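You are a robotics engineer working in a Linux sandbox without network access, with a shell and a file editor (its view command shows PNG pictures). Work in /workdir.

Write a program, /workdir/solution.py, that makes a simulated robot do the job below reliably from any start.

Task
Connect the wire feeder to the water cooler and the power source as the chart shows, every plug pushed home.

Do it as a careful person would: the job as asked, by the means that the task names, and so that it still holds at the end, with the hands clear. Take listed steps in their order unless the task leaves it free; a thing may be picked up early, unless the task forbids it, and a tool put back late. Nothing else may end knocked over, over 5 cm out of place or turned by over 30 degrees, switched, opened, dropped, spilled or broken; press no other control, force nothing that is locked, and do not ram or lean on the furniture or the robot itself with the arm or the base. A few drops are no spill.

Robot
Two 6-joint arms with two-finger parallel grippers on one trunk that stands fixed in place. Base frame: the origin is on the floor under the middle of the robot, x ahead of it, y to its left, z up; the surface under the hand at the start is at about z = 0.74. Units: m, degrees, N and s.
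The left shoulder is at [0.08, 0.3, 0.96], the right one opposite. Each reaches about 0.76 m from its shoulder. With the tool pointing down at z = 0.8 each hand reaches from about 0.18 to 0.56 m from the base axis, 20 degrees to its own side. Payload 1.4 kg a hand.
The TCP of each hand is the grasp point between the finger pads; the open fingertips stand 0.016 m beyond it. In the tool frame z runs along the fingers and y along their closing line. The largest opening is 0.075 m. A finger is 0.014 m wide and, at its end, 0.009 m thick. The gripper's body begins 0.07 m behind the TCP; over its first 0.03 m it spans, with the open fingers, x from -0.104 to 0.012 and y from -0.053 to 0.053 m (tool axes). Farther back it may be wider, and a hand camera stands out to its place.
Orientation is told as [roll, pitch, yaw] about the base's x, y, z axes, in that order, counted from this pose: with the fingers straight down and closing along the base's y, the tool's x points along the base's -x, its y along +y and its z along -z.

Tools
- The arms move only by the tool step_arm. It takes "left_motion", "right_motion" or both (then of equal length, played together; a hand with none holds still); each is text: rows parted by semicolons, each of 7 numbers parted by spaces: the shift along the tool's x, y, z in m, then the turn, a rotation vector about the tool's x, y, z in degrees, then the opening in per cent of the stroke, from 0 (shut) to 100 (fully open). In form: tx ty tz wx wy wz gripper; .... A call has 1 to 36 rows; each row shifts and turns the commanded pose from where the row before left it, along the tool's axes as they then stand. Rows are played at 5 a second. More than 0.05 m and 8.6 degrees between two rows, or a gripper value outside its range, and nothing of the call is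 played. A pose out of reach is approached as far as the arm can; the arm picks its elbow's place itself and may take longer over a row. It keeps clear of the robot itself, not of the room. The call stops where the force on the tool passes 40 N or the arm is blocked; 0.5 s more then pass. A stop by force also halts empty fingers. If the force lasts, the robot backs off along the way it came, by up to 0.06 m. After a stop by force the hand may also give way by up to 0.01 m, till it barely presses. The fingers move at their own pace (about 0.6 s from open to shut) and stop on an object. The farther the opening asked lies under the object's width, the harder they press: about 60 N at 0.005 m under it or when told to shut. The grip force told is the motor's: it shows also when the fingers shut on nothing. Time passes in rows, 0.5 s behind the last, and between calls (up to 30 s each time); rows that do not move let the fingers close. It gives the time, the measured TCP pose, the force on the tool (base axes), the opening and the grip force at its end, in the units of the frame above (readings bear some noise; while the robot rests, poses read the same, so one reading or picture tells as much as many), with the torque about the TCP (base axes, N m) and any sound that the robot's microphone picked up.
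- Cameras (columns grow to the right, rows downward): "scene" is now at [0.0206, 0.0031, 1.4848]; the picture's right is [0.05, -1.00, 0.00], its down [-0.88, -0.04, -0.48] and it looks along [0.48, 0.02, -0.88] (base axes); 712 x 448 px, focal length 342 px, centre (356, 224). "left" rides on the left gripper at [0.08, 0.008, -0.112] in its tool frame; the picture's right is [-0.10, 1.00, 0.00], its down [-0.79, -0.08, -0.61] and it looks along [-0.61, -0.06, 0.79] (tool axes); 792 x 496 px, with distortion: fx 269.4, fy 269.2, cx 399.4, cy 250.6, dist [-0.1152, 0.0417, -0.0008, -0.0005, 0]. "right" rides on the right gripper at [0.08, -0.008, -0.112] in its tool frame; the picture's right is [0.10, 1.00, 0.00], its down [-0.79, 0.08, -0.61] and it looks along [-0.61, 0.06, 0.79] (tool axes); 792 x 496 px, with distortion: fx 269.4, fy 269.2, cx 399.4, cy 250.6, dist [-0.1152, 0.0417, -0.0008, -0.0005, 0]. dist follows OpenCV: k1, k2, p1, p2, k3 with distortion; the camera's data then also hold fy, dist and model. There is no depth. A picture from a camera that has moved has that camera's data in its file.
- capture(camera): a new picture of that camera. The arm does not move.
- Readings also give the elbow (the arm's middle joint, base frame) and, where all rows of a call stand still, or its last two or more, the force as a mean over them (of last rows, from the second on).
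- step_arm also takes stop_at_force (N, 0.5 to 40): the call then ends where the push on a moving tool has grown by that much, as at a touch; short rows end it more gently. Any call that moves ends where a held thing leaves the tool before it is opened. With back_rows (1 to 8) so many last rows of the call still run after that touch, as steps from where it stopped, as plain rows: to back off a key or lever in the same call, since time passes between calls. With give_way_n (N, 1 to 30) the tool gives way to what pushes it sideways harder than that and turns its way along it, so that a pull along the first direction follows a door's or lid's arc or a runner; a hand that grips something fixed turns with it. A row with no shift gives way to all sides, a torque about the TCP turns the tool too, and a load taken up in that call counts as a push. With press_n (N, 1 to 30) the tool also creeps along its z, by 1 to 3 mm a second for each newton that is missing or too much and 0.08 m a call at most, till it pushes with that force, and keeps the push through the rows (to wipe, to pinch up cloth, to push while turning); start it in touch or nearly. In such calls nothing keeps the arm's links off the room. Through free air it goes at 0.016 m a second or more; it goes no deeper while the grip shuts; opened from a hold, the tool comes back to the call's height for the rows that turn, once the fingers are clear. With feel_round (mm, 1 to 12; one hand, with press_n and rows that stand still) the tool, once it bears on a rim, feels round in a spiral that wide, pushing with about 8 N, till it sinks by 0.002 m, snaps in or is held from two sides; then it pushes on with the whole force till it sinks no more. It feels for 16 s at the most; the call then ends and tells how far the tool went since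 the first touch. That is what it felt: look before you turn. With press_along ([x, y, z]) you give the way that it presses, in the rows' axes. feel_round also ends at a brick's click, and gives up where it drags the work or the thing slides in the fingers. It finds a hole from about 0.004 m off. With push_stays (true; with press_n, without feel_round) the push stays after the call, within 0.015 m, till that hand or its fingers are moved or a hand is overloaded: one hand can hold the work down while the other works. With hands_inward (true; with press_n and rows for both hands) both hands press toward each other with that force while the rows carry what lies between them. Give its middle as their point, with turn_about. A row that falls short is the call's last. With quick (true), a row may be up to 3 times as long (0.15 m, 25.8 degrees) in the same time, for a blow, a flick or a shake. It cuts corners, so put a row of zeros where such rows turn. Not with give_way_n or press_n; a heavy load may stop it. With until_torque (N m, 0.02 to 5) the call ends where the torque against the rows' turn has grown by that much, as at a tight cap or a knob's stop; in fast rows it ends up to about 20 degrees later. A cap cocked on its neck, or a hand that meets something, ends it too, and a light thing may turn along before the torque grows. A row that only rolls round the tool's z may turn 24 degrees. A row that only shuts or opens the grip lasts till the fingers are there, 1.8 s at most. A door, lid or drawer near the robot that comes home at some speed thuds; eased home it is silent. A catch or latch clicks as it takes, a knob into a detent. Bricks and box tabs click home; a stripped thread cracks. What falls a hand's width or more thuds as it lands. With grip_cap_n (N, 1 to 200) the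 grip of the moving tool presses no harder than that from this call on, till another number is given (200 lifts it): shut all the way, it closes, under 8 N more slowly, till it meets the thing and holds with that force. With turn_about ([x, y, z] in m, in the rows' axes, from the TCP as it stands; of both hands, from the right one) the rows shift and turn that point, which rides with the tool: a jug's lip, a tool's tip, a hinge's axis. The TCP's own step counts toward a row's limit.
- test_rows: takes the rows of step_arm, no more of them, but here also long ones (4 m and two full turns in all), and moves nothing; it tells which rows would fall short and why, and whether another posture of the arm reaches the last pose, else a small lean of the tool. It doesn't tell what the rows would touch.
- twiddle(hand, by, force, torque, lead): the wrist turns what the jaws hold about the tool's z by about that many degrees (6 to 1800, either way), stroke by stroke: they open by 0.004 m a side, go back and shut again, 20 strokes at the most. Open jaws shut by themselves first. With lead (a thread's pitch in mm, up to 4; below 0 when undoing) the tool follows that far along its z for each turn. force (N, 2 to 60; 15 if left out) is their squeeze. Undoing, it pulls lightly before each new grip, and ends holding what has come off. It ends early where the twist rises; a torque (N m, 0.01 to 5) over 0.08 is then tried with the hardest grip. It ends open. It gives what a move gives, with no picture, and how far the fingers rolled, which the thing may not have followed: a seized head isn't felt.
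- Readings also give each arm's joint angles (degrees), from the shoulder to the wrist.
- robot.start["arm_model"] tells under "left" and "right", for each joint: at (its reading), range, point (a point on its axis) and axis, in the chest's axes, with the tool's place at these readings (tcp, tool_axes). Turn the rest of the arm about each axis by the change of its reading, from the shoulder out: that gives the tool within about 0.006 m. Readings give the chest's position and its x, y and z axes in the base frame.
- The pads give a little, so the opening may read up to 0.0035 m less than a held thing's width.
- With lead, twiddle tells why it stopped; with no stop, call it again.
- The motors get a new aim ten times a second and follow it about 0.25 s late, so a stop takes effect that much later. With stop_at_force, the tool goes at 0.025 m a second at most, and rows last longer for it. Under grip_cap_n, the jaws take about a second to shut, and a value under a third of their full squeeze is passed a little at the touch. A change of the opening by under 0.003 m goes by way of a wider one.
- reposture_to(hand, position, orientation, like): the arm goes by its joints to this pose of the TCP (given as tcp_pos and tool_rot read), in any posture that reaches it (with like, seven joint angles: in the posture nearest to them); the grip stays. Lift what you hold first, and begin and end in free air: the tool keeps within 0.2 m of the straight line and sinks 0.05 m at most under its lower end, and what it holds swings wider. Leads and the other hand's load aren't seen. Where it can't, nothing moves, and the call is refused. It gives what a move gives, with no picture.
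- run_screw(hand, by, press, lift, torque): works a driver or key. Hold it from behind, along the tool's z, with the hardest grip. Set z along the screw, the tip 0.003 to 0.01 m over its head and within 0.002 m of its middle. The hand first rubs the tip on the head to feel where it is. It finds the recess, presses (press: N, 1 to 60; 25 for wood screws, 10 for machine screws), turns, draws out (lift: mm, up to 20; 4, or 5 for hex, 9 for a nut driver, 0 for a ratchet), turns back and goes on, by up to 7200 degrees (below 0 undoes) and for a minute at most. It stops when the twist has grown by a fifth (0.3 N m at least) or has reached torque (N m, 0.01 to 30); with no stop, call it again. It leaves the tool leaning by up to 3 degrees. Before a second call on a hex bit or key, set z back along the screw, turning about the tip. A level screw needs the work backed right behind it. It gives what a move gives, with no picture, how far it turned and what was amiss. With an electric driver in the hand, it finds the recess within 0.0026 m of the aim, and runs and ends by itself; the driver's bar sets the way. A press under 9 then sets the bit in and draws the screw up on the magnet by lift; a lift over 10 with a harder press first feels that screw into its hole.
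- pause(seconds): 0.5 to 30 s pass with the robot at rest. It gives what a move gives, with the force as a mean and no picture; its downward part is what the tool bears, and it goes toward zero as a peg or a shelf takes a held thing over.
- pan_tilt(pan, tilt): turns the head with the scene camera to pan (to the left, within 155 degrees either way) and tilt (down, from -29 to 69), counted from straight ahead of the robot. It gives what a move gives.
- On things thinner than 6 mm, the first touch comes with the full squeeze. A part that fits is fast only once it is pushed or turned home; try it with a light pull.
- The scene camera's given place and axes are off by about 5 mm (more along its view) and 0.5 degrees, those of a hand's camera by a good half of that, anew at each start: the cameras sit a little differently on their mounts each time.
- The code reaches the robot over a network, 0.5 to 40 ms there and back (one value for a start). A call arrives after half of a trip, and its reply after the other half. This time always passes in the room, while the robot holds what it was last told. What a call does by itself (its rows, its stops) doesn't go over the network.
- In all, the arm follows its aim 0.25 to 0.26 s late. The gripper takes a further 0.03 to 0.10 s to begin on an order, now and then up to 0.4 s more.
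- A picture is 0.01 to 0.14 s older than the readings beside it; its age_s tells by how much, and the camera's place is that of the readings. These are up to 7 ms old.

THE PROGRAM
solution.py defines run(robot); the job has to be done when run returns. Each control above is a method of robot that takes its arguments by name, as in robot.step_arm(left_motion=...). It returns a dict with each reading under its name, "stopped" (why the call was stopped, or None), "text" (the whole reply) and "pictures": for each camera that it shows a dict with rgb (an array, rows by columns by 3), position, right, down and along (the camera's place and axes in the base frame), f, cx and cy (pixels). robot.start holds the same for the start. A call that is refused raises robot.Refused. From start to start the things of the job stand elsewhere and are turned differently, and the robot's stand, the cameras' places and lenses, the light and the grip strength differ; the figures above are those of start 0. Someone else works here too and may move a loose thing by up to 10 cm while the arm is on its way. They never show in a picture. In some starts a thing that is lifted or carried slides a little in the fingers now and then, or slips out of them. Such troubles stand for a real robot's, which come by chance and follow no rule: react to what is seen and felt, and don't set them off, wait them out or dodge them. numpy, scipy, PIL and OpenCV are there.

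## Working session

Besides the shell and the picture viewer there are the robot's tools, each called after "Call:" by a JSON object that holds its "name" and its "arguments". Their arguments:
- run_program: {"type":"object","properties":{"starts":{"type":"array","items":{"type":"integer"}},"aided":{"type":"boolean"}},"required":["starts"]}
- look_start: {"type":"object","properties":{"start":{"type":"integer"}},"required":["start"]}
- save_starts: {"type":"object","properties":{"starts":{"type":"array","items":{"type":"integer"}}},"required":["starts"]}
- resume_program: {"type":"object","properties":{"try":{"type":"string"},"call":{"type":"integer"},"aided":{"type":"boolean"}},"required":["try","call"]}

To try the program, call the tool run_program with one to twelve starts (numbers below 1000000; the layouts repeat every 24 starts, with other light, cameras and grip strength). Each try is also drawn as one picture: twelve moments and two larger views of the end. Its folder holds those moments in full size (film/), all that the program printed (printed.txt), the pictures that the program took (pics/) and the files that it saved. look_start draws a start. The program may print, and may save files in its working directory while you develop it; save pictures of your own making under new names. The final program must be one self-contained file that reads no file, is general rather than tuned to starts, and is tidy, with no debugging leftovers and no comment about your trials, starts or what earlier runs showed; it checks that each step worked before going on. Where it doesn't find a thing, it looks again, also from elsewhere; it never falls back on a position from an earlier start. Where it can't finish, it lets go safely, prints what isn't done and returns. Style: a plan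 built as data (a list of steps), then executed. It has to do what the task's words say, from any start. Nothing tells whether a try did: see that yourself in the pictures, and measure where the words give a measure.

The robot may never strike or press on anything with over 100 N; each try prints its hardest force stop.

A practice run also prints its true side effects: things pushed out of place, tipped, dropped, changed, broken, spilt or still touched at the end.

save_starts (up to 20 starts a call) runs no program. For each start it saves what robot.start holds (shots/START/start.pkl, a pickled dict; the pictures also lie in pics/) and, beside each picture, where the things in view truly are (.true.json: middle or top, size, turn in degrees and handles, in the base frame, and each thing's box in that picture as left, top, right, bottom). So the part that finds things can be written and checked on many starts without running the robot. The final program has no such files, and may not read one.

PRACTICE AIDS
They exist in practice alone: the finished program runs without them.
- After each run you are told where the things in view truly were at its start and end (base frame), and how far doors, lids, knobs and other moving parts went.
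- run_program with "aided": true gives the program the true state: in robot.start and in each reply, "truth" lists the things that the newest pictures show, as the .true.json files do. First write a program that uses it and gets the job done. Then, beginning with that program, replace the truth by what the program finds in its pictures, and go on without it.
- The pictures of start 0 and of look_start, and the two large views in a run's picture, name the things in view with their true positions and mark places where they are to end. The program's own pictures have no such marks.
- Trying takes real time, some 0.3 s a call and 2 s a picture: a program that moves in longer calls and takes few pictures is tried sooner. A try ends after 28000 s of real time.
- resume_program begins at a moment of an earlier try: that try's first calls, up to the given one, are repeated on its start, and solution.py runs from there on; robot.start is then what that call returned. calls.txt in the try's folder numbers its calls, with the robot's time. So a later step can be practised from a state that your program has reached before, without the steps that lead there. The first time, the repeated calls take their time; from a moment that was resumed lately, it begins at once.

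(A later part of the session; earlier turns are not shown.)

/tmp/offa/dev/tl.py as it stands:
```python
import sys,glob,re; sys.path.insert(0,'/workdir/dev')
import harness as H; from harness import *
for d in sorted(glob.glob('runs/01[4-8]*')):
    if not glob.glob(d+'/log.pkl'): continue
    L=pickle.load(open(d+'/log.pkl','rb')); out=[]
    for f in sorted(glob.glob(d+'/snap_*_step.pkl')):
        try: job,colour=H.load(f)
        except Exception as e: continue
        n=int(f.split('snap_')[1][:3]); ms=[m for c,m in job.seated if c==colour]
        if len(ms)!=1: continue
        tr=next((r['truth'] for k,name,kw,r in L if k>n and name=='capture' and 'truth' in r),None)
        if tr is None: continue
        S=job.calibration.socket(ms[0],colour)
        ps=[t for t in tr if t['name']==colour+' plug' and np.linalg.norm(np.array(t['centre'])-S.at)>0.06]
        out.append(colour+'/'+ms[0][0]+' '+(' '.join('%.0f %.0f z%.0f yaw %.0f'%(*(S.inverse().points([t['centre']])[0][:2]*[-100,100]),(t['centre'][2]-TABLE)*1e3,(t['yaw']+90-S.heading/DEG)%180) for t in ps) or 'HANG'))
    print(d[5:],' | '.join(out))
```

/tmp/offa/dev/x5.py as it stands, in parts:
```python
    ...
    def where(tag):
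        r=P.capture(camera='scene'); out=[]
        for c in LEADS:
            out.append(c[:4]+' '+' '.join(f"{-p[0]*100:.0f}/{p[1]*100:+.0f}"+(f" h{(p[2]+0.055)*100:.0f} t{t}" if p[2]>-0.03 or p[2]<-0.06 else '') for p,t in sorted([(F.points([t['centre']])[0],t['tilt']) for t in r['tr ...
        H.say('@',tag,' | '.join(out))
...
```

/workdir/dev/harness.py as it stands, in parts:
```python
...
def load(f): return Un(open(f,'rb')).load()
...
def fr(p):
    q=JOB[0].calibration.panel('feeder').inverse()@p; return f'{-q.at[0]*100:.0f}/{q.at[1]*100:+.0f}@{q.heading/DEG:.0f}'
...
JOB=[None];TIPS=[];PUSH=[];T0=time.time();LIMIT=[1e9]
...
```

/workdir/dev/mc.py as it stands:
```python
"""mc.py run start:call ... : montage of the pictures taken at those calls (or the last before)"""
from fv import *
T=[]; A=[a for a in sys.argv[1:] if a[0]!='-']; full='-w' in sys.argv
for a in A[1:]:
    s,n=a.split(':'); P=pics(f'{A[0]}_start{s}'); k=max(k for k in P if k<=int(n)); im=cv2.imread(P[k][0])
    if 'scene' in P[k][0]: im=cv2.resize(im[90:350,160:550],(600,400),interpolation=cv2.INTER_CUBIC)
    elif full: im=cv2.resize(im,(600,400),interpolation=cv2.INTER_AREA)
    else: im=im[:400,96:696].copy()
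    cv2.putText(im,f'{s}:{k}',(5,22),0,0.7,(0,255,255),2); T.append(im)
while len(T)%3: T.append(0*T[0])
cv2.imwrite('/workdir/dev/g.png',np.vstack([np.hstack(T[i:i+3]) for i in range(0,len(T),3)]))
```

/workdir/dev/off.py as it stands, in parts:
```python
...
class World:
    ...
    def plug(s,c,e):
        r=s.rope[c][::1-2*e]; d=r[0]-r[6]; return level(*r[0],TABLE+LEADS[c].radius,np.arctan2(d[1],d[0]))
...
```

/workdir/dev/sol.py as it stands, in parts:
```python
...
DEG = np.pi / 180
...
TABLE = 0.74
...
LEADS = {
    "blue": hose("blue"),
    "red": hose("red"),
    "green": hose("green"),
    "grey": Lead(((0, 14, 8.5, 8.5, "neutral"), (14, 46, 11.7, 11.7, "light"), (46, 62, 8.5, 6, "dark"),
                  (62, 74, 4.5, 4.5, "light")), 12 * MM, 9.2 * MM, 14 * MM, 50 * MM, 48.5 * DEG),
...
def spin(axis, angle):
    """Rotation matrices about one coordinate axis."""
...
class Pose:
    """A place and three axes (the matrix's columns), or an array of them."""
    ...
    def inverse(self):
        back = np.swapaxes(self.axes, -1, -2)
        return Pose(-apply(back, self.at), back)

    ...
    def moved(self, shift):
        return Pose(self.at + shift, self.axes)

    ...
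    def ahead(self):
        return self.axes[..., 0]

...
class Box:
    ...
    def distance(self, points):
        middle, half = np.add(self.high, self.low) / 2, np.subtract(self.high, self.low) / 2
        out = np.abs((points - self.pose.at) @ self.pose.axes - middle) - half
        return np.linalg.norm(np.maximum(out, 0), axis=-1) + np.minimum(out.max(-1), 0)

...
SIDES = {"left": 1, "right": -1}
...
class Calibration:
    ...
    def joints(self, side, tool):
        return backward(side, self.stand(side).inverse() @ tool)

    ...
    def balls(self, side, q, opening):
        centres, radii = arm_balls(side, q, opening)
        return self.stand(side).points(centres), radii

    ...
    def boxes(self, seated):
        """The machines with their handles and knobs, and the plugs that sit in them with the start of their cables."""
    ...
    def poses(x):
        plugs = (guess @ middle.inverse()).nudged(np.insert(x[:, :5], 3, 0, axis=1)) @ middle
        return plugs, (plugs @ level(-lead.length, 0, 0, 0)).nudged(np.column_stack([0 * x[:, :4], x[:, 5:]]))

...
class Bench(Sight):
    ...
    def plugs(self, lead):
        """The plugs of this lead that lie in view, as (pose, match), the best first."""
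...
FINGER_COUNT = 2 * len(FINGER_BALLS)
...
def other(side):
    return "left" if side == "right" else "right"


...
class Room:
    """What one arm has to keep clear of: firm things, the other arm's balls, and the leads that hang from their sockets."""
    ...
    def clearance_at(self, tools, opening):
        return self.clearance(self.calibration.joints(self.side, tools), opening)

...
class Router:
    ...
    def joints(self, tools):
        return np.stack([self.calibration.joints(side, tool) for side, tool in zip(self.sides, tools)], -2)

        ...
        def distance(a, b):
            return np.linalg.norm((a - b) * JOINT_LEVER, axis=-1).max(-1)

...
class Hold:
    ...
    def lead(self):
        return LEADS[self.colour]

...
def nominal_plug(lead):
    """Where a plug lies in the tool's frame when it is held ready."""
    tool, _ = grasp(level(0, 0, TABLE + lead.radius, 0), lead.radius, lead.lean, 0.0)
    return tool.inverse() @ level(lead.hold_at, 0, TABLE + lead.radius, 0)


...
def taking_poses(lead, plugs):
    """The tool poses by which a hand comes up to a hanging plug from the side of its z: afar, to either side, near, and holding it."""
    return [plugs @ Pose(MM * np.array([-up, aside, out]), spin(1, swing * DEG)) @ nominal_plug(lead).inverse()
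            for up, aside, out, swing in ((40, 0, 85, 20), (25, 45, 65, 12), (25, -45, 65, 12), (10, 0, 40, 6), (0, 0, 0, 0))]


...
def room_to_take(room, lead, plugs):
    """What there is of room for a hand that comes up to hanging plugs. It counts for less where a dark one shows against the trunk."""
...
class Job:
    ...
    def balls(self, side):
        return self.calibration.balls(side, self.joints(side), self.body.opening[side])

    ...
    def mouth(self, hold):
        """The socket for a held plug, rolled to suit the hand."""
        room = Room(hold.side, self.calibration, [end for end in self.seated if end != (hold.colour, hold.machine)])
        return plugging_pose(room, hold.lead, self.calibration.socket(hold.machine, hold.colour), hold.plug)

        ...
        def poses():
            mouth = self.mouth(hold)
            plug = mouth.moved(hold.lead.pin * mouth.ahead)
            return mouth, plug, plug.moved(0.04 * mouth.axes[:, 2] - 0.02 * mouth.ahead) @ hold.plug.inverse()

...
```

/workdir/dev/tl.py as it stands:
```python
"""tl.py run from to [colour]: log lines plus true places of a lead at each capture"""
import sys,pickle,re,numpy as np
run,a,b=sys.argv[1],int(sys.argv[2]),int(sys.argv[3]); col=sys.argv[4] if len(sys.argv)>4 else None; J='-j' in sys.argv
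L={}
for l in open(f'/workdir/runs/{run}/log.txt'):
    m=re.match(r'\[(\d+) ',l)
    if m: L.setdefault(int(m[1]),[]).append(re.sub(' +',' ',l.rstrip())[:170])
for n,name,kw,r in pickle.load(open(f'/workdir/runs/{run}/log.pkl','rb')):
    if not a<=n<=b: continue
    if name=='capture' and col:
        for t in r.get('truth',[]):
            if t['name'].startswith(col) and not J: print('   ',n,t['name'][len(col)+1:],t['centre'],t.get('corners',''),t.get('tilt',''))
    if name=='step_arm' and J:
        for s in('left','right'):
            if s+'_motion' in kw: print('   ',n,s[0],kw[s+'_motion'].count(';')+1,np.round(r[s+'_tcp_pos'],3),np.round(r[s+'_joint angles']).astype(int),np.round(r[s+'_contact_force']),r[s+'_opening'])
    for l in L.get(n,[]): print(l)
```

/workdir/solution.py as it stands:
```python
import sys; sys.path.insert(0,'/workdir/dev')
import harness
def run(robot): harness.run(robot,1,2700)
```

```bash
cd /workdir/dev; python3 tl.py 034_start59 168 190 -j | cut -c1-170; python3 tl.py 034_start56 160 183 -j | cut -c1-170 | grep -v fit; python3 path2.py 034_start56 181 181 3 -j;  python3 path2.py 034_start59 187 187 3 -j
```

```text
    168 l 15 [0.267 0.133 1.173] [ 75 -24   0 105  59 145 -51] [ 0.  2. -2.] 0.007
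    168 r 15 [ 0.289 -0.146  1.159] [ 50 -34   0 107  56 130  83] [-1. -2. -2.] 0.0162
[168 285s] carry R 9/+19@12 h64 dip-60 r15 L 14/+17@-153 h31 dip89
    169 l 24 [0.367 0.093 1.063] [ 51 -17   0 126   9 136  24] [-1.  0. -1.] 0.007
    169 r 24 [0.437 0.11  1.388] [ 56  24   0  44   1 120   2] [-1. -2. -2.] 0.0162
    170 l 2 [0.369 0.092 1.067] [ 51 -17   0 126   8 136  24] [-0.  0. -0.] 0.0749
    171 l 3 [0.302 0.094 1.064] [ 64 -25   0 128  23 147  36] [ 1. -2.  2.] 0.0749
[171 302s] take L
    172 l 24 [0.278 0.046 0.977] [ 78  24   0 106  69 149 -63] [ 0.  2. -0.] 0.0749
[173 307s] fit 1 m0.78 moved [-20.6 -3.9 16.5] [-2. -0.7] tilt 2.4 b-0.6 T(21 -0.4 -13.9) tilt 1
[175 310s] fit 1 m0.74 moved [-2.6 0.4 1.9] [-1.2 -1.3] tilt 2.0 b-0.6 T(23 -0.1 -16.6) tilt 1
[175 310s] hangs [-2. -0. 2.]
    176 l 3 [0.3   0.013 0.994] [ 75  21   0 100  64 143 -80] [-1.  1. -0.] 0.0749
    178 l 4 [0.268 0.1   0.994] [ 77   3   0 122  62 142 -78] [ 0. -2.  1.] 0.0749
    180 l 3 [0.313 0.066 0.981] [ 69   9   0 115  52 137 -91] [-2.  2. -0.] 0.0749
[181 317s] fit 3 m0.83 moved [ 20.1 -1.8 -15.8] [-0.1 0. ] tilt 2.1 b1.2 TTT T(4 0.6 -0.7) tilt 1
    182 l 4 [0.37  0.09  0.952] [  56    9    0  119   37  131 -107] [-0.  2. -0.] 0.0749
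    183 l 2 [0.372 0.09  0.952] [  56    9    0  120   36  131 -108] [ 0. -2.  1.] 0.0749
    184 l 2 [0.373 0.09  0.953] [  56    9    0  120   36  131 -108] [-0. -0. -1.] 0.0749
    185 l 2 [0.372 0.09  0.953] [  56    9    0  120   36  131 -108] [ 0. -0.  0.] 0.0155
[185 324s] shut 0.0155
[185 324s] taken 0.0155 [-0.2 0. 1. ]
    186 l 6 [0.258 0.048 1.001] [ 82  17   0 108  72 147 -66] [ 0.  2. -1.] 0.0155
[186 326s] carry R 25/-9@-48 h42 r45 L 24/+25@27 h42 r-45
[186 326s] !! Setback: there is no clear way
[186 326s] carry R 25/-9@-48 h42 r45 L 24/+25@27 h42 r-45
[186 326s] !! Setback: there is no clear way
[186 326s] carry R 25/-9@-48 h42 r45 L 24/+25@27 h42 r-30
[186 326s] !! Setback: there is no clear way
[186 326s] carry R 25/-9@-48 h42 r45 L 24/+25@27 h42 r-45
    187 l 33 [0.241 0.111 1.134] [ 55 -36   0 110  52 114  48] [-0. -5. -4.] 0.0162
    187 r 33 [ 0.307 -0.05   1.231] [ 54 -25   0  99  37 122  81] [1. 5. 2.] 0.0161
[187 362s] | stopped in row 30 (right hand): the force on the tool passed its limit at 41 N (the readings are from after the stop); t
[187 362s] !! Setback: a move was stopped in row 30 (right hand): the force on the tool passed its limit at 41 N (the readings are from after the stop); the commanded pos
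[187 362s] carry R 25/-9@-48 h42 r45 L 24/+25@27 h42 r-45
    188 l 7 [0.236 0.106 1.147] [ 51 -39   0 111  50 107  50] [-1. -1. -3.] 0.0162
    188 r 7 [ 0.287 -0.041  1.246] [ 56 -27   0 100  38 119  95] [2. 5. 1.] 0.0161
[188 364s] | stopped in row 5 (right hand): the force on the tool passed its limit at 47 N (the readings are from after the stop); th
[188 364s] !! Setback: a move was stopped in row 5 (right hand): the force on the tool passed its limit at 47 N (the readings are from after the stop); the commanded pose
[188 364s] carry R 25/-9@-48 h42 r45 L 24/+25@27 h42 r-45
    189 l 7 [0.23  0.105 1.152] [ 49 -39   0 110  50 102  49] [-2. -6. -3.] 0.0162
    189 r 7 [ 0.278 -0.045  1.246] [ 56 -28   0 100  41 117  99] [ 1.  8. -0.] 0.0161
[189 366s] | stopped in row 5 (right hand): the force on the tool passed its limit at 43 N (the readings are from after the stop); th
[189 366s] !! Setback: a move was stopped in row 5 (right hand): the force on the tool passed its limit at 43 N (the readings are from after the stop); the commanded pose
[189 366s] !! The green lead is caught, and the right hand gives it up.
[189 366s] !! The green lead is caught, and the left hand gives it up.
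    190 l 2 [0.237 0.113 1.15 ] [ 50 -40   0 110  51 107  53] [-0. -1. -2.] 0.0307
    160 r 5 [ 0.346 -0.166  0.985] [ -6  20   0 109  75  33  72] [-2.  1. -0.] 0.0158
[160 282s] letgo L
[160 282s] carry L 23/+17@90 h42 r-60 R 23/-20@-45 h42 r45
    161 l 16 [0.285 0.2   1.159] [ 60 -29   0 108  61 139 -48] [ 0.  1. -1.] 0.0165
    161 r 16 [ 0.291 -0.181  1.157] [ 48 -32   0 103  67 136  96] [ 1. -2. -1.] 0.0158
[161 286s] carry R 9/+11@-0 h64 dip-60 r30 L 18/+13@150 h19 dip60 r-30
    162 l 20 [0.326 0.157 0.938] [ 50 -19   0 149   1 137  15] [ 1. -1.  0.] 0.0165
    162 r 20 [0.43  0.124 1.386] [ 58  25   0  45  -4 124   5] [2. 2. 2.] 0.0158
    163 l 2 [0.327 0.156 0.939] [ 50 -20   0 149   0 137  15] [-0. -0.  1.] 0.0749
    164 l 3 [0.268 0.154 0.97 ] [ 65 -29   0 144  28 147  33] [0. 0. 1.] 0.0749
[164 299s] take L
    165 l 22 [0.284 0.079 0.981] [ 76  23   0 108  75 148 -59] [0. 1. 1.] 0.0749
[170 311s] hangs [-1. -1. 3.]
    171 l 3 [0.31  0.051 0.994] [ 72  17   0 107  63 145 -84] [-1.  0. -1.] 0.0749
    173 l 4 [0.278 0.137 0.999] [ 73  -2   0 128  62 145 -82] [ 1. -1.  1.] 0.0749
    175 l 3 [0.321 0.107 0.984] [ 65   4   0 121  52 139 -95] [-0.  2. -1.] 0.0749
    177 l 5 [0.382 0.136 0.948] [  50    6    0  124   36  130 -112] [-1.  1.  0.] 0.0749
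    178 l 2 [0.382 0.136 0.946] [  50    6    0  124   35  130 -112] [ 0. -0. -0.] 0.0749
    179 l 2 [0.382 0.135 0.946] [  50    6    0  124   36  130 -112] [-1.  0. -0.] 0.0159
[179 324s] shut 0.0159
[179 324s] taken 0.0159 [-0.5 0. 0. ]
    180 l 6 [0.269 0.084 1.007] [ 79  12   0 115  72 150 -69] [ 0.  1. -2.] 0.0159
[180 325s] carry R 23/-20@-45 h42 r45 L 23/+14@45 h42 r-45
[180 325s] !! Setback: there is no clear way
[180 325s] carry R 23/-20@-45 h42 r45 L 23/+14@45 h42 r-45
[180 325s] !! Setback: there is no clear way
[180 325s] carry R 23/-20@-45 h42 r45 L 23/+14@45 h42 r-45
[180 325s] !! Setback: there is no clear way
[180 325s] carry R 23/-20@-45 h42 r45 L 23/+14@45 h42 r-45
[180 325s] !! Setback: there is no clear way
[180 325s] carry R 23/-20@-45 h42 r45 L 23/+14@45 h42 r-45
    181 l 33 [0.262 0.134 1.14 ] [ 58 -25   0  98  69 132  65] [-1. -5. -3.] 0.016
    181 r 33 [ 0.298 -0.037  1.249] [ 50 -25   0  98  37 109  89] [1. 6. 0.] 0.016
[181 362s] | stopped in row 31 (left hand): the force on the tool passed its limit at 40 N (the readings are from after the stop); th
[181 362s] !! Setback: a move was stopped in row 31 (left hand): the force on the tool passed its limit at 40 N (the readings are from after the stop); the commanded pose
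[181 362s] carry R 23/-20@-45 h42 r45 L 23/+14@45 h42 r-45
    182 l 7 [0.267 0.127 1.139] [ 56 -27   0 102  64 129  69] [ 2.  0. -0.] 0.016
    182 r 7 [ 0.282 -0.048  1.247] [ 52 -28   0  98  41 110  95] [0. 1. 2.] 0.0001
[182 364s] | stopped in row 5 (left hand): the force on the tool passed its limit at 40 N (the readings are from after the stop); the
[182 364s] !! Setback: a move was stopped in row 5 (left hand): the force on the tool passed its limit at 40 N (the readings are from after the stop); the commanded pose 
[182 364s] !! The green lead has slipped, and the right hand gives it up.
    183 r 2 [ 0.283 -0.051  1.243] [ 52 -28   0  99  42 112  94] [0. 0. 1.] 0.0152
181 left 25/+6 h27 [ 79  10 116  71 151 -64] | 25/+8 h29 [ 77   4 116  70 152 -49] | 25/+10 h32 [ 76  -3 115  69 154 -35] | 25/+12 h34 [ 74  -9 114  69 156 -22] | 25/+13 h37 [ 72 -15 112  69 159  -8] | 25/+15 h39 [ 69 -20 109  70 161   6] | 25/+17 h42 [ 66 -25 105  72 162  20] | 25/+19 h44 [ 63 -28 101  74 163  35] | 25/+18 h43 [ 59 -26  98  77 158  57] | 24/+16 h43 [ 56 -27  98  75 151  75] | 23/+15 h42 [ 52 -29 101  71 144  92]
181 right 10/+9 h64 [-58  22  49  -4  55  -7] | 11/+6 h62 [-58  15  59   0  53 -14] | 11/+4 h60 [-57   9  65   7  51 -21] | 12/+1 h58 [-56   4  70  14  51 -29] | 13/-1 h56 [-54  -1  73  22  52 -37] | 14/-4 h54 [-52  -5  76  30  54 -44] | 15/-6 h52 [-50  -8  78  38  57 -50] | 16/-8 h51 [-46 -12  81  44  61 -55] | 18/-12 h48 [-47 -19  90  48  54 -66] | 20/-16 h45 [-48 -25  96  55  48 -78] | 22/-19 h43 [-49 -30 101  64  43 -93]
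187 left 26/+14 h27 [ 82  15 107  71 147 -62] | 26/+14 h29 [ 82   9 105  68 147 -50] | 27/+14 h32 [ 82   4 102  65 148 -38] | 27/+14 h34 [ 81   0 101  63 150 -24] | 26/+16 h35 [ 78  -5 100  64 149  -8] | 26/+18 h36 [ 75 -10 101  63 147   8] | 26/+20 h36 [ 70 -17 102  63 145  23] | 26/+22 h37 [ 65 -24 104  62 142  37] | 25/+24 h38 [ 59 -31 107  60 138  51] | 25/+26 h38 [ 51 -38 111  58 133  65] | 24/+25 h41 [ 46 -40 109  55 127  74]
187 right 10/+17 h64 [-56  21  47   3  60   0] | 11/+14 h63 [-55  14  53   9  59   7] | 13/+10 h63 [-55   8  57  16  58  14] | 14/+7 h61 [-55   2  64  18  55  15] | 16/+5 h59 [-56  -5  76  16  47   5] | 17/+2 h56 [-57 -11  85  17  39  -7] | 19/-1 h53 [-57 -16  91  24  33 -21] | 20/-3 h50 [-57 -20  94  35  29 -38] | 22/-6 h47 [-56 -23  97  48  28 -58] | 24/-9 h44 [-54 -26  99  60  30 -76] | 25/-10 h42 [-52 -29 102  68  36 -94]
```

```bash
cd /workdir/dev; ls ../runs/034_start59/ | grep -E "snap_1[5-8]" | tr '\n' ' '; cat > d3.py <<'E'
from fv import *
import harness as H, sol, glob, re
def pose(r,s): return Pose(np.array(r[s+'_tcp_pos'],float),Rotation.from_euler('xyz',r[s+'_tool_rot'],degrees=True).as_matrix()@np.diag([-1.,1,-1]))
for d in sorted(glob.glob('/workdir/runs/034*')):
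    for f in sorted(glob.glob(d+'/fit_*.pkl')):
        n=int(f[-7:-4]); x=pickle.load(open(f,'rb'))
        if len(x[7])<3: continue
        job,_=H.load(f'{d}/snap_{n:03d}_look.pkl'); H.JOB[0]=job; colour,plug,side=x[0],x[2],x[4]; lead=LEADS[colour]
        rolls=np.arange(-180,180,4)*DEG; plugs=plug@Pose(np.zeros(3),spin(0,rolls)); out=[]
        for room in (job.room(side),job.room(side,alone=True)):
            gap=room_to_take(room,lead,plugs); q=job.calibration.joints(side,taking_poses(lead,plugs)[-1]); nat=SIDES[side]*q[:,5]>0
            out+=['%.0f/%.0f'%(1e3*gap[nat].max(),1e3*gap[~nat].max())]
        q=job.calibration.joints(side,taking_poses(lead,plug)[-1])
        print(d[-2:],n,colour,side[0],plug.at.round(2),H.fr(plug).split('@')[0],(q/DEG).round().astype(int),*out,'ready' if job.holds[other(side)].ready else '','ABN' if SIDES[side]*q[5]<0 else '')
E
python3 d3.py
```

```text
snap_158_look.pkl snap_160_look.pkl snap_162_look.pkl snap_167_step.pkl snap_177_look.pkl snap_179_look.pkl snap_181_look.pkl snap_186_step.pkl snap_187_step.pkl snap_188_step.pkl 54 34 black r [ 0.3  -0.09  0.88] 24/-16 [ -15   -2  136   36  134 -104] 35/-26 35/-26  
54 61 black l [0.32 0.09 0.9 ] 21/+2 [ 12   5 121  46  48 109] 21/-8 21/-8 ready 
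54 152 green l [0.31 0.09 0.88] 22/+3 [ 12   3 131  34  49 106] 29/-26 29/-26  
54 201 green r [ 0.23 -0.13  0.93] 31/-19 [ -3 -18 140  62 139 -90] -11/-14 -11/-14 ready 
54 219 green r [ 0.34 -0.16  0.89] 20/-23 [   3   -3  135   40  134 -105] 30/21 30/21 ready 
54 304 grey l [0.27 0.05 0.87] 26/-2 [ 22   7 131  32  47 103] 22/-52 22/-52  
54 338 grey r [ 0.23 -0.05  0.91] 30/-12 [ -23   -7  140   39  141 -112] 22/-38 22/-38 ready 
54 459 grey r [ 0.28 -0.1   0.9 ] 25/-17 [ -13   -7  137   42  132 -105] 30/-25 30/-25 ready 
54 492 grey l [0.28 0.07 0.87] 25/+0 [ 19  11 123  46  49 106] 14/-30 14/-30 ready 
54 587 blue r [ 0.28 -0.13  0.9 ] 26/-19 [  -7  -12  137   49  131 -109] 21/-22 21/-22  
54 606 blue l [0.3  0.1  0.89] 23/+3 [ 11   3 129  42  47 106] 27/-19 27/-19 ready 
54 689 red r [ 0.3  -0.1   0.88] 24/-17 [ -12    0  134   41  133 -100] 36/-20 36/-20  
54 711 red l [0.3  0.09 0.89] 23/+2 [ 11   2 131  36  46 108] 26/-25 26/-25 ready 
55 38 black l [0.33 0.01 0.88] 21/-4 [ 28  16 115  36  49 110] 40/-26 40/-26  
55 61 black r [ 0.34 -0.11  0.92] 20/-16 [  -9    2  121   47  133 -111] 21/3 21/3 ready 
55 82 black r [ 0.34 -0.13  0.88] 19/-17 [  -5    8  125   41  132 -107] 35/22 35/22 ready 
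55 155 black l [0.32 0.   0.9 ] 22/-4 [ 28  15 111  41  47 110] 29/-24 29/-24 ready 
55 256 green l [0.33 0.04 0.88] 21/-1 [ 23  15 115  41  51 104] 40/-20 40/-20  
55 281 green r [ 0.36 -0.12  0.9 ] 17/-17 [  -4   11  118   46  133 -104] 29/29 29/29 ready 
55 359 grey r [ 0.37 -0.12  0.89] 16/-16 [  -6   11  121   36  131 -105] 40/25 40/25  
55 393 grey l [0.34 0.02 0.89] 20/-2 [ 26  21 102  53  53 101] 36/-13 36/-13 ready 
55 411 grey l [0.37 0.07 0.88] 18/+3 [ 17  17 113  41  52 105] 40/18 40/18 ready 
55 531 blue r [ 0.37 -0.13  0.89] 16/-17 [  -5    8  124   35  131 -110] 40/23 40/23  
55 558 blue l [0.37 0.1  0.89] 18/+5 [ 11  12 120  38  48 108] 38/24 38/24 ready 
55 642 red r [ 0.38 -0.12  0.89] 15/-17 [  -5   11  121   36  131 -108] 37/27 37/27  
55 669 red l [0.33 0.04 0.89] 21/-1 [ 22  15 115  43  47 105] 40/-16 40/-16 ready 
56 30 black r [ 0.36 -0.02  0.87] 16/-6 [ -21   19  113   36  132 -107] 21/-1 21/-1  
56 55 black l [0.33 0.04 0.91] 19/+1 [ 21  13 111  50  47 105] 21/-14 21/-14 ready 
56 156 green r [ 0.32 -0.07  0.89] 20/-10 [ -16   12  118   48  132 -102] 25/-12 25/-12  
56 176 green l [0.38 0.14 0.89] 14/+11 [  49    6  125   34  128 -115] 36/39 36/39 ready ABN
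56 197 green r [ 0.33 -0.02  0.9 ] 19/-5 [-23  16 111  46 132 -99] 29/-26 29/-26 ready 
56 274 grey l [0.34 0.04 0.88] 18/+0 [ 22  17 115  39  49 102] 33/-14 33/-14  
56 306 grey r [ 0.34 -0.05  0.89] 18/-9 [ -18   16  114   45  131 -102] 34/0 34/0 ready 
56 405 blue r [0.35 0.01 0.89] 18/-2 [ -27   20  109   38  130 -109] 30/-20 30/-20  
56 430 blue l [0.35 0.1  0.89] 17/+7 [ 10   9 121  42  49 103] 36/7 36/7 ready 
56 508 red r [ 0.34 -0.05  0.88] 18/-8 [ -18   14  117   41  131 -102] 33/-12 33/-12  
56 533 red l [0.35 0.11 0.89] 17/+8 [ 10   8 123  40  50 107] 31/13 31/13 ready 
57 32 black r [ 0.33 -0.17  0.89] 17/-15 [   2   -7  136   41  130 -110] 24/9 24/9  
57 57 black l [0.29 0.06 0.89] 20/+8 [ 22   1 130  38  49 113] 21/-40 21/-40 ready 
57 185 black r [ 0.38 -0.2   0.93] 12/-18 [-45 -13 137  31  45 113] 18/21 18/21 ready ABN
57 209 black r [ 0.29 -0.07  0.89] 20/-5 [ -20   -6  135   35  130 -115] 28/-39 28/-39 ready 
57 295 green r [ 0.28 -0.11  0.88] 22/-9 [ -11   -5  137   45  132 -103] 26/-33 26/-33  
57 316 green l [0.28 0.09 0.9 ] 21/+12 [ 13  -2 132  46  48 103] 21/-38 21/-38 ready 
57 399 grey l [0.3  0.09 0.87] 18/+11 [ 13   3 134  33  47 102] 31/-20 31/-20  
57 426 grey r [ 0.3  -0.1   0.88] 20/-8 [ -11    2  133   42  133 -101] 25/-16 25/-16 ready 
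57 529 blue r [ 0.35 -0.16  0.9 ] 15/-14 [   2   -2  132   43  131 -108] 26/23 26/23  
57 549 blue l [0.28 0.06 0.89] 21/+8 [ 20   3 128  42  47 105] 25/-39 25/-39 ready 
57 632 red r [ 0.29 -0.09  0.88] 21/-7 [ -13   -2  136   39  133 -102] 34/-33 34/-33  
57 657 red l [0.28 0.09 0.89] 20/+12 [ 13  -2 133  43  48 103] 26/-37 26/-37 ready 
58 32 black l [0.39 0.04 0.89] 14/+11 [ 18  24 102  42  48 107] 35/7 35/7  
58 61 black r [0.31 0.01 0.9 ] 21/+8 [ -28   16  113   38  137 -114] 24/-24 24/-24 ready 
58 146 green r [ 0.31 -0.05  0.89] 21/+2 [ -22    9  119   42  129 -114] 33/-20 33/-20  
58 167 green l [0.35 0.01 0.9 ] 18/+8 [ 24  24  99  49  50 106] 31/-9 31/-9 ready 
58 247 grey r [ 0.33 -0.05  0.88] 19/+2 [ -21   14  118   39  131 -105] 40/-15 40/-15  
58 279 grey l [0.34 0.04 0.89] 18/+11 [ 20  20 108  45  50 106] 37/-7 37/-7 ready 
58 384 blue r [ 0.36 -0.1   0.89] 16/-4 [ -11   11  117   43  130 -109] 31/24 31/24  
58 404 blue l [0.34 0.01 0.89] 18/+8 [ 24  22 105  43  49 112] 33/-11 33/-11 ready 
59 36 black r [ 0.32 -0.1   0.88] 22/-2 [ -11    2  130   37  133 -112] 24/-5 24/-5  
59 57 black l [0.39 0.11 0.89] 14/+18 [  9  13 114  45  48 106] 34/32 34/32 ready 
59 162 green r [ 0.35 -0.1   0.87] 19/-3 [ -11   14  118   45  128 -105] 26/20 26/20  
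59 181 green l [0.38 0.11 0.89] 15/+18 [  56   10  120   41  130 -107] 39/37 39/37 ready ABN
59 212 green r [ 0.4  -0.11  0.89] 15/-4 [-52  14 118  37  48 118] 22/34 22/34  ABN
59 256 green r [ 0.36 -0.12  0.9 ] 19/-5 [-57  11 117  50  46 106] 25/21 25/21  ABN
59 284 green r [ 0.42 -0.12  0.9 ] 13/-5 [-46  13 114  38  55 113] 6/39 6/39  ABN
59 303 green r [ 0.32 -0.08  0.88] 22/-1 [ -16   12  117   51  129 -107] 23/-4 23/-4  
59 335 green l [0.41 0.11 0.89] 12/+18 [  55   18  113   43  136 -103] 36/37 36/37 ready ABN
59 369 grey l [0.36 0.11 0.88] 17/+18 [ 10  13 120  45  49  98] 40/31 40/31  
59 396 grey r [ 0.35 -0.08  0.87] 19/-1 [ -14   11  125   33  131 -105] 26/5 26/5 ready 
59 492 blue r [ 0.34 -0.09  0.88] 20/-1 [ -12   10  125   37  133 -103] 32/-2 32/-2  
59 532 blue l [0.36 0.14 0.88] 17/+21 [  4   6 128  40  49 104] 39/33 39/33 ready 
59 611 red r [ 0.33 -0.08  0.87] 21/-1 [ -14   10  127   35  133 -102] 33/-13 33/-13  
59 645 red l [0.41 0.12 0.89] 13/+19 [  8  12 117  41  54  98] 40/15 40/15 ready 
59 661 red l [0.35 0.13 0.88] 19/+20 [  4   4 132  38  46 101] 40/17 40/17 ready 
```

```bash
cd /workdir; python3 - <<'E'
import sys; sys.path.insert(0,'dev'); from ed import Ed
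e=Ed('p6')
e.sub('''    """What there is of room for a hand that comes up to hanging plugs. It counts for less where a dark one shows against the trunk."""
''','''    """What there is of room for a hand that comes up to hanging plugs. It counts for less where a dark one shows against the trunk.

    There is none where the wrist is rolled inward, since it would wind up the cable when it rolls back.
    """
''')
e.sub('''.mean(1) ** 0.5)
    return gap
''','''.mean(1) ** 0.5)
    return np.where(SIDES[room.side] * room.calibration.joints(room.side, poses[-1])[:, 5] > 0, gap, -1)
''')
E
cd runs; for a in "55 80 166" "57 85 160" "55 440 490"; do set -- $a; echo "#### $1"; awk -F'[[ ]' -v a=$2 -v b=$3 '$2>=a && $2<=b' 034_start$1/log.txt | grep -E "tips|rise|push|taken|fit 3|!!" | cut -c1-900; done
```

```text
#### 55
[82 167s] fit 3 m0.84 moved [3.  0.9 1.2] [-2.7  0.1] tilt 4.1 b1.5 TTT T(1 2.5 0.4) tilt 4
[85 172s] taken 0.0245 [-0.5  0.   1.1]
[89 181s] rise 11.7/10 T(3 -0.8 -0.4) tilt 102 est 100
[91 183s] push Lf roll 0 held [ 0.4 -0.  12.1] T(3 -1.2 -0.7) tilt 92
[111 207s] !! Setback: a move was stopped in row 4 (left hand): the force on the tool passed its limit at 40 N (the readings are from after the stop); the commanded pose is now the measured one
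[111 207s]    tips  rim -0.9 [0.1 -0.1 0.7:(6.4 1.5 0.8 1N)(8.9 2.4 0.2 7N)(11.0 2.5 0.2 6N)(13.1 2.6 0.3 5N)(14.4 2.7 -0.4 9N)(14.6 2.7 -0.6 10N)(17.2 3.2 1.2 5N)(19.7 4.6 2.3 14N)
[115 215s] rise -0.5/-0 T(3 -1.3 -0.3) tilt 92 est 90
[117 217s] push Lf roll 0 held [ 0.5 -0.  11.6] T(3 -1.1 -0.2) tilt 92
[138 243s] !! Setback: a move was stopped in row 1 (left hand): the force on the tool passed its limit at 40 N (the readings are from after the stop); the commanded pose is now the measured one
[138 243s]    tips  rim -1.0 [-0.1 1.3 1.0:(4.9 2.7 0.8 4N)(7.7 3.0 0.4 8N)(8.7 3.5 0.1 10N)(14.9 3.6 1.6 9N)(17.3 4.2 1.8 5N)(17.7 4.5 0.7 13N)(20.1 5.3 1.6 19N)(23.1 6.4 2.7 25N)
[155 270s] fit 3 m0.78 moved [10.1 -1.  -4.4] [-6.4 -1.1] tilt 1.1 b-1.6 TTT T(5 -1.1 -2.9) tilt 2
[159 277s] taken 0.0248 [ 0.8  0.  -0.4]
[163 287s] rise 1.7/1 T(9 -0.8 -0.4) tilt 93 est 92
[165 288s] push Lf roll 0 held [0.8 0.  1.2] T(8 -1.3 0.2) tilt 90
#### 57
[87 157s]    tips  rim -7.2 [-0.1 1.4 -1.4:(-2.0 3.1 -1.2 3N)(1.8 3.6 -1.1 4N)(5.3 3.6 -1.5 6N)(7.5 4.0 -2.0 8N)(7.8 4.1 -1.9 8N)(9.6 5.1 -1.8 13N)(12.7 6.2 -1.1 16N)(14.1 6.6 -1.2 19N)(14.3 6.7 -1.1 17N)(19.5 6.9 0.5 14N) =18.9]
[92 166s] rise 12.4/13 T(0 -0.0 -2.2) tilt 111 est 100
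[94 168s] push Rp roll 50 held [-0.6 -0.  12.1] T(-1 -0.7 -1.9) tilt 99
[125 218s] !! Setback: the plug did not click home
[125 218s]    tips  rim -0.9 [-0.5 0.5 1.0:(1.5 -0.4 2.0 4N) =0.3] [0.7 1.9 -1.1:(2.4 2.1 -0.6 2N)(4.0 2.6 -0.8 13N) =1.0] [0.2 -0.2 0.9:(1.7 0.8 0.6 6N) =0.4] [0.9 1.3 -2.5:(2.8 2.0 -1.5 5N)(7.8 1.3 -1.2 10N)(7.7 2.4 -1.3 14N)(9.2 2.6 -0.6 14N)(10.7 2.2 -0.0 15N)(12.7 0.9 -0.2 22N)(14.3 0.1 0.1 21N) =4.7] pull:(7.7 2.1 -1.1 -4N)(5.3 1.5 -0.8 -10N)(-28.4 14.3 -15.9 3N)
[128 221s] rise -1.4/-3 T(-0 -0.3 -4.4) tilt 94 est 89
[130 223s] push Rp roll 50 held [-0.3 -0.  10.7] T(0 -0.6 -4.5) tilt 96
[155 259s] !! Setback: the plug did not click home
[155 259s]    tips  rim -1.7 [1.0 -0.1 1.2:(2.9 -0.6 1.4 2N)(6.0 -0.7 0.6 6N)(6.1 1.0 0.3 9N)(7.4 1.2 0.6 10N)(9.6 0.4 1.6 17N)(11.5 0.3 2.1 22N)(14.5 -1.3 2.6 25N)(15.8 -1.1 3.1 26N)(16.8 -1.4 4.0 27N)(18.6 -2.4 4.9 30N) =9.8] pull:(12.5 -2.9 3.5 -1N)(6.5 -3.0 2.8 -6N)(-24.8 10.2 -11.9 1N)
#### 55
[440 762s]    tips  rim 0.1 [1.4 0.7 0.7:(5.7 0.9 0.8 6N)(7.8 1.4 0.4 8N)(8.6 1.5 0.5 9N)(10.6 2.4 1.6 7N)(12.7 3.2 2.3 12N)(16.8 3.5 2.9 21N) =8.8]
[445 770s] rise 3.8/6 T(-1 -1.1 0.7) tilt 94 est 95
[447 772s] push Rp roll 0 held [-0.7  0.   4.4] T(-2 -1.2 -0.2) tilt 89
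[468 796s] !! Setback: a move was stopped in row 1 (right hand): the force on the tool passed its limit at 40 N (the readings are from after the stop); the commanded pose is now the measured one
[468 796s]    tips  rim 1.2 [0.8 0.7 1.0:(5.4 -0.4 2.2 5N)(6.9 -1.2 1.8 8N)(8.8 -1.3 1.8 7N)(9.8 -1.2 1.7 9N)(10.0 -1.2 1.5 9N)(12.0 -1.2 2.5 10N)(15.5 -1.4 3.2 25N)
[471 798s] rise -2.6/-3 T(-1 -1.2 -0.3) tilt 83 est 87
[473 800s] push Rp roll 0 held [-0.4 -0.   1.9] T(-1 -1.2 0.0) tilt 85
```

```bash
cd /workdir/dev; python3 mc.py 034 55:88 55:90 55:114 57:91 57:93 57:127 54:394 54:465 55:444
```

```text
(no output)
```

View /workdir/dev/g.png

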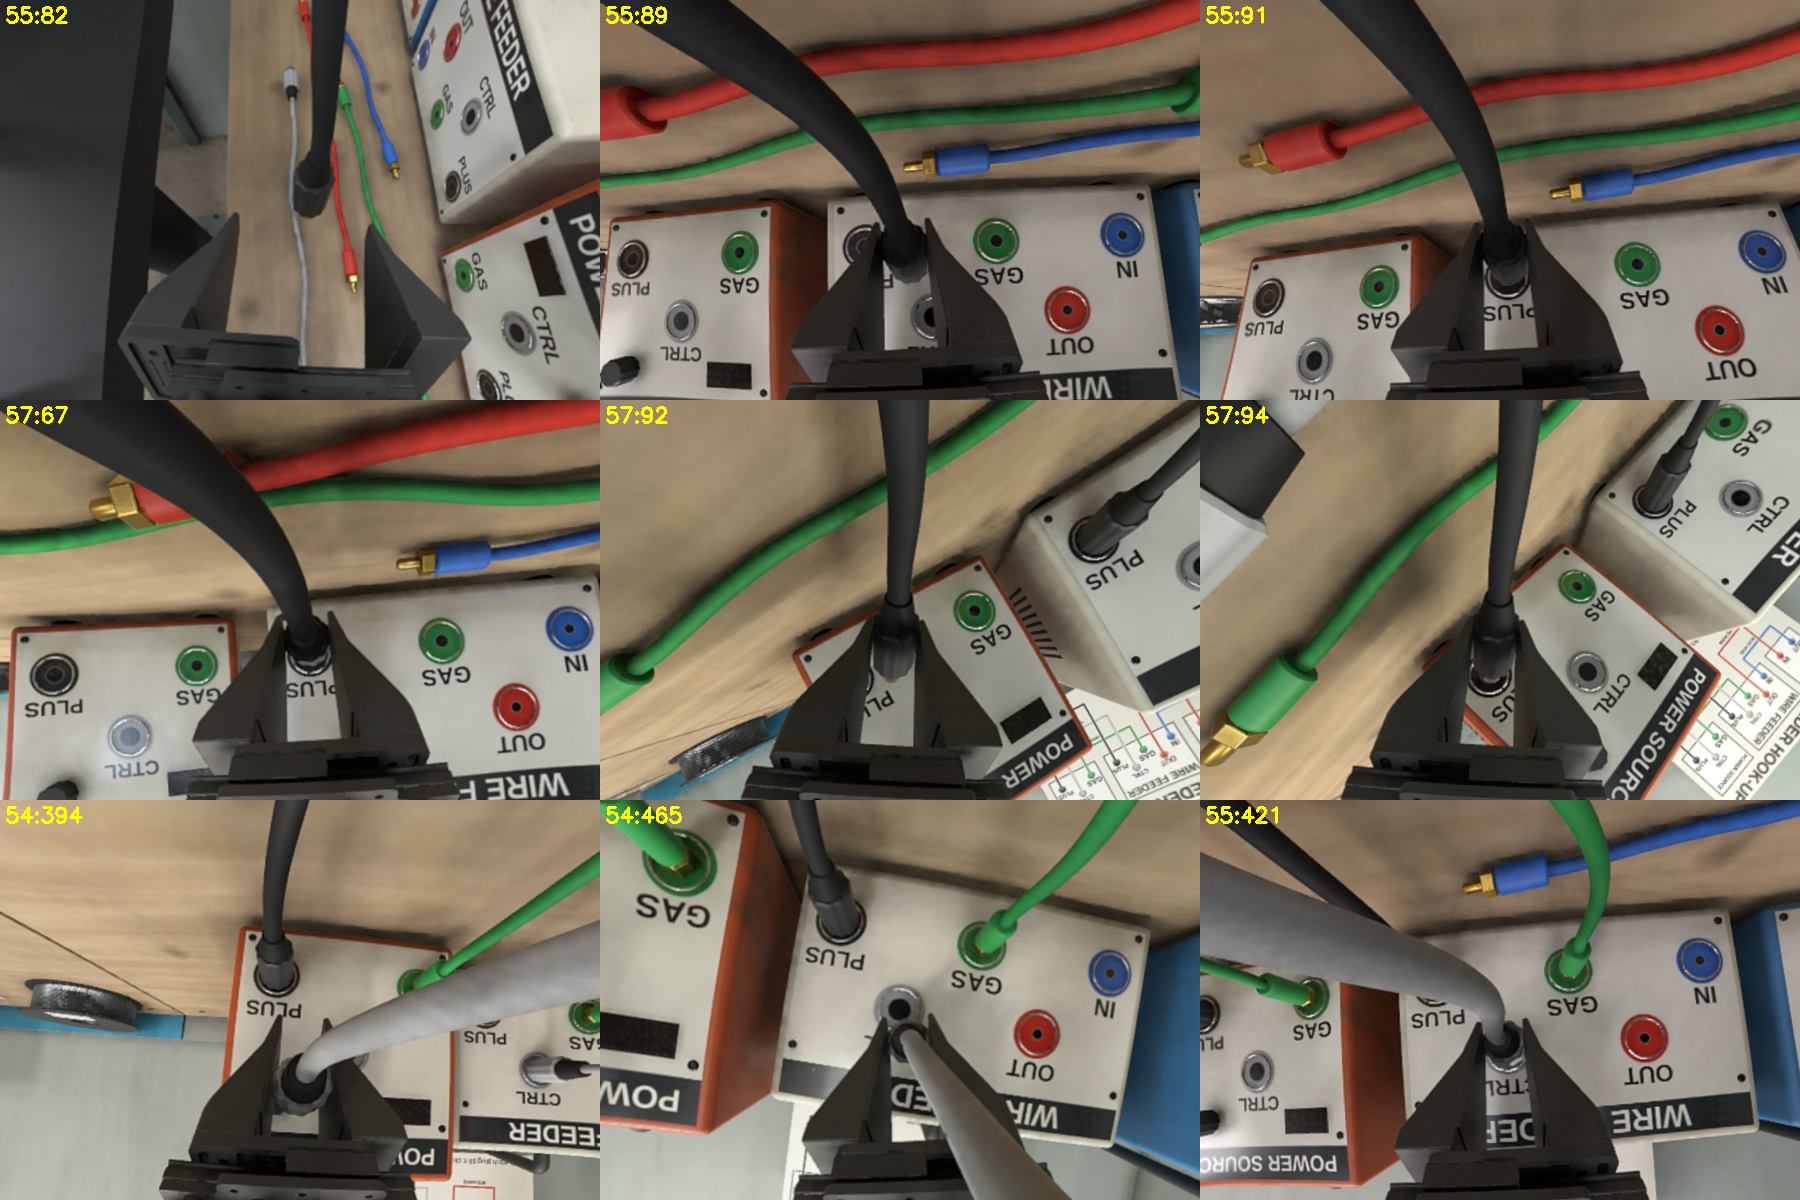

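```bash
cd /workdir/dev; cat > d4.py <<'E'
from fv import *
import harness as H, sol, glob, re
for d in sorted(glob.glob('/workdir/runs/034*')):
    log=open(d+'/log.txt').read().splitlines()
    for f in sorted(glob.glob(d+'/snap_*_push.pkl')):
        n=int(f.split('snap_')[1][:3]); job,(side,lead,mouth,held)=H.load(f); H.JOB[0]=job; h=job.holds[side]
        room=Room(side,job.calibration,job.seated); t=mouth.moved(lead.pin*mouth.ahead)@held.inverse()
        e=nominal_plug(lead).inverse()@held
        c,r=job.calibration.balls(side,job.calibration.joints(side,t),2*lead.radius); gm=min((b.distance(c)-r).min() for b in job.calibration.boxes(job.seated)); gb=(c[:,2]-r-TABLE)[FINGER_COUNT:].min()
        i=[k for k,l in enumerate(log) if l.startswith(f'[{n} ') and 'push' in l][0]; nxt=[l for l in log[i+1:i+60] if 'tips' in l or '!!' in l][:2]
        tips=[l for l in nxt if 'tips' in l][0]; bad='!!' in nxt[0]
        tr=re.search(r'tilt (\d+)',log[i]); last=re.findall(r'\(([-\d. ]+) (-?\d+)N\)',tips.split('pull')[0].split('[')[-1])
        print(d[-2:],n,h.colour,side[0],'r%.0f'%(np.arcsin(mouth.axes[2,1])/DEG),'tilt %.0f up %.1f'%(e.ahead[2]/DEG,e.at[2]*1e3),'true',tr and tr.group(1),'gap %.0f mach %.0f bench %.0f'%(1e3*room.clearance_at(t,2*lead.radius),gm*1e3,gb*1e3),'x%d'%tips.count(' ['),'steps',len(last),'F',max(int(x[1]) for x in last),'BAD' if bad else '')
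E
python3 d4.py; grep -n -A16 "def boxes" ../src/p3*.py
```

```text
54 69 black l r-10 tilt -2 up 0.3 true 89 gap 13 mach 13 bench 54 x1 steps 9 F 16 
54 97 black r r45 tilt 2 up -0.2 true 90 gap 14 mach 14 bench 56 x3 steps 11 F 30 
54 229 green l r0 tilt 1 up 4.1 true 89 gap 5 mach 5 bench 63 x1 steps 7 F 14 
54 253 green r r0 tilt 0 up -2.1 true 91 gap 8 mach 8 bench 65 x2 steps 7 F 17 
54 348 grey l r0 tilt -2 up 1.6 true 83 gap 19 mach 19 bench 107 x7 steps 7 F 21 
54 502 grey l r0 tilt -1 up -0.9 true 88 gap 18 mach 18 bench 114 x1 steps 6 F 14 
54 529 grey r r0 tilt 5 up -0.9 true 89 gap 2 mach 2 bench 131 x1 steps 7 F 18 
54 616 blue r r10 tilt -2 up -4.3 true 90 gap 12 mach 12 bench 60 x2 steps 8 F 19 
54 647 blue l r0 tilt 0 up 1.7 true 90 gap 8 mach 8 bench 62 x1 steps 7 F 14 
54 721 red r r0 tilt -1 up -2.7 true 90 gap 19 mach 19 bench 122 x1 steps 6 F 10 
54 748 red l r50 tilt 3 up 4.5 true 90 gap 14 mach 14 bench 50 x1 steps 6 F 12 
55 91 black l r0 tilt 10 up 12.1 true 92 gap -7 mach -7 bench 85 x1 steps 8 F 14 BAD
55 117 black l r0 tilt 10 up 11.6 true 92 gap -7 mach -7 bench 84 x1 steps 8 F 25 BAD
55 165 black l r0 tilt 1 up 1.2 true 90 gap 8 mach 8 bench 65 x1 steps 9 F 18 
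55 191 black r r40 tilt 1 up 0.9 true 90 gap 9 mach 9 bench 57 x2 steps 10 F 23 
55 291 green l r0 tilt 2 up 3.9 true 90 gap 5 mach 5 bench 64 x1 steps 8 F 17 
55 316 green r r0 tilt -1 up -1.1 true 90 gap 10 mach 10 bench 61 x1 steps 7 F 16 
55 421 grey l r0 tilt -0 up -0.3 true 91 gap 18 mach 18 bench 114 x1 steps 6 F 21 
55 447 grey r r0 tilt 6 up 4.4 true 89 gap -4 mach -4 bench 132 x1 steps 7 F 25 BAD
55 473 grey r r0 tilt 3 up 1.9 true 85 gap 2 mach 2 bench 124 x1 steps 8 F 23 
55 568 blue r r10 tilt 1 up 2.8 true 90 gap 6 mach 6 bench 62 x2 steps 7 F 13 
55 601 blue l r0 tilt 0 up 1.7 true 91 gap 8 mach 8 bench 61 x1 steps 9 F 17 
55 677 red r r0 tilt 1 up 2.2 true 91 gap 14 mach 14 bench 125 x4 steps 7 F 11 
55 713 red l r0 tilt -0 up 0.6 true 91 gap 9 mach 9 bench 60 x1 steps 8 F 15 
56 64 black l r0 tilt 4 up 3.4 true 90 gap 3 mach 3 bench 70 x2 steps 9 F 24 
56 94 black r r50 tilt 4 up 6.2 true 87 gap 15 mach 15 bench 49 x5 steps 10 F 26 
56 207 green l r0 tilt -2 up -0.4 true 90 gap 12 mach 12 bench 56 x1 steps 7 F 13 
56 233 green r r0 tilt 1 up -0.9 true 90 gap 6 mach 6 bench 68 x1 steps 7 F 14 
56 315 grey l r0 tilt 1 up 2.5 true 86 gap 15 mach 15 bench 116 x1 steps 7 F 19 
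56 342 grey r r0 tilt 2 up 2.3 true 90 gap 5 mach 5 bench 120 x1 steps 7 F 14 
56 440 blue r r0 tilt -1 up 0.2 true 89 gap 8 mach 8 bench 60 x1 steps 6 F 10 
56 467 blue l r0 tilt 1 up 3.0 true 90 gap 7 mach 7 bench 62 x1 steps 7 F 14 
56 542 red r r0 tilt 0 up 0.7 true 90 gap 18 mach 18 bench 122 x2 steps 6 F 10 
56 570 red l r0 tilt 0 up 0.9 true 90 gap 8 mach 8 bench 61 x1 steps 9 F 19 
57 67 black l r0 tilt -1 up -0.4 true 90 gap 11 mach 11 bench 59 x1 steps 10 F 19 
57 94 black r r50 tilt 14 up 12.1 true 99 gap 5 mach 5 bench 56 x4 steps 7 F 22 BAD
57 130 black r r50 tilt 11 up 10.7 true 96 gap 8 mach 8 bench 53 x1 steps 10 F 30 BAD
57 219 black l r0 tilt 5 up 5.6 true 91 gap 1 mach 1 bench 73 x1 steps 8 F 14 
57 249 black r r45 tilt 3 up 1.9 true 89 gap 12 mach 12 bench 56 x1 steps 9 F 16 
57 326 green l r0 tilt -2 up 0.6 true 91 gap 13 mach 13 bench 53 x1 steps 7 F 19 
57 350 green r r0 tilt 2 up 1.3 true 90 gap 5 mach 5 bench 67 x1 steps 6 F 13 
57 436 grey l r0 tilt -1 up 0.8 true 95 gap 18 mach 18 bench 112 x3 steps 6 F 20 
57 472 grey r r-5 tilt -1 up -0.3 true 93 gap 10 mach 10 bench 112 x1 steps 7 F 19 
57 559 blue r r0 tilt 1 up -0.8 true 90 gap 5 mach 5 bench 67 x1 steps 8 F 20 
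57 588 blue l r0 tilt -2 up -0.1 true 90 gap 11 mach 11 bench 57 x2 steps 9 F 13 
57 666 red r r0 tilt 1 up 0.4 true 91 gap 17 mach 17 bench 124 x1 steps 8 F 17 
57 695 red l r0 tilt -1 up 0.5 true 90 gap 10 mach 10 bench 58 x1 steps 7 F 14 
58 70 black l r-20 tilt 4 up 7.5 true 90 gap 3 mach 3 bench 66 x1 steps 8 F 18 
58 100 black r r50 tilt 4 up 3.9 true 90 gap 17 mach 17 bench 50 x1 steps 7 F 12 
58 177 green l r0 tilt -3 up -4.8 true 89 gap 15 mach 15 bench 57 x1 steps 7 F 12 
58 202 green r r0 tilt -1 up -0.4 true 92 gap 10 mach 10 bench 60 x1 steps 7 F 18 
58 287 grey l r-5 tilt 1 up -0.6 true 89 gap 15 mach 15 bench 120 x1 steps 5 F 14 
58 312 grey r r0 tilt 2 up 2.0 true 90 gap 2 mach 2 bench 120 x1 steps 7 F 13 
58 414 blue r r0 tilt 1 up 2.6 true 90 gap 6 mach 6 bench 64 x4 steps 8 F 19 
58 451 blue l r0 tilt -1 up 1.4 true 90 gap 10 mach 10 bench 58 x1 steps 8 F 15 
59 67 black l r-15 tilt -0 up 4.5 true 88 gap 9 mach 9 bench 55 x1 steps 9 F 15 
59 96 black r r45 tilt 2 up -6.2 true 91 gap 17 mach 17 bench 61 x1 steps 10 F 19 
59 406 grey l r0 tilt 1 up 2.9 true 89 gap 15 mach 15 bench 114 x1 steps 5 F 13 
59 433 grey r r-5 tilt -0 up 4.7 true 91 gap 7 mach 7 bench 110 x1 steps 5 F 14 
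59 542 blue r r0 tilt -2 up -2.6 true 90 gap 13 mach 13 bench 57 x1 steps 7 F 13 
59 567 blue l r0 tilt 1 up 2.5 true 90 gap 6 mach 6 bench 64 x1 steps 7 F 14 
227:    def boxes(self, seated):
228-        """The machines with their handles and knobs, and the plugs that sit in them with the start of their cables."""
229-        boxes = []
230-        for colour, name in seated:
231-            lead = LEADS[colour]
232-            boxes.append(Box(self.socket(name, colour), (lead.pin - lead.length - STIFF_END, -lead.radius, -lead.radius),
233-                             (0, lead.radius, lead.radius)))
234-        for name, design in MACHINES.items():
235-            panel, half, top = self.panel(name), design.width / 2, design.top - SOCKET_ROW
236-            boxes.append(Box(panel, (0, -half, -0.1), (design.depth, half, top)))
237-            boxes.append(Box(panel, (0.04, -0.015, top), (design.depth - 0.04, 0.015, top + 0.045)))
238-            for knob in on_panel(design.knobs) if design.knobs else ():
239-                boxes.append(Box(panel, knob - [0.022, 0.017, 0.017], knob + [0, 0.017, 0.017]))
240-        return boxes
241-
242-
```

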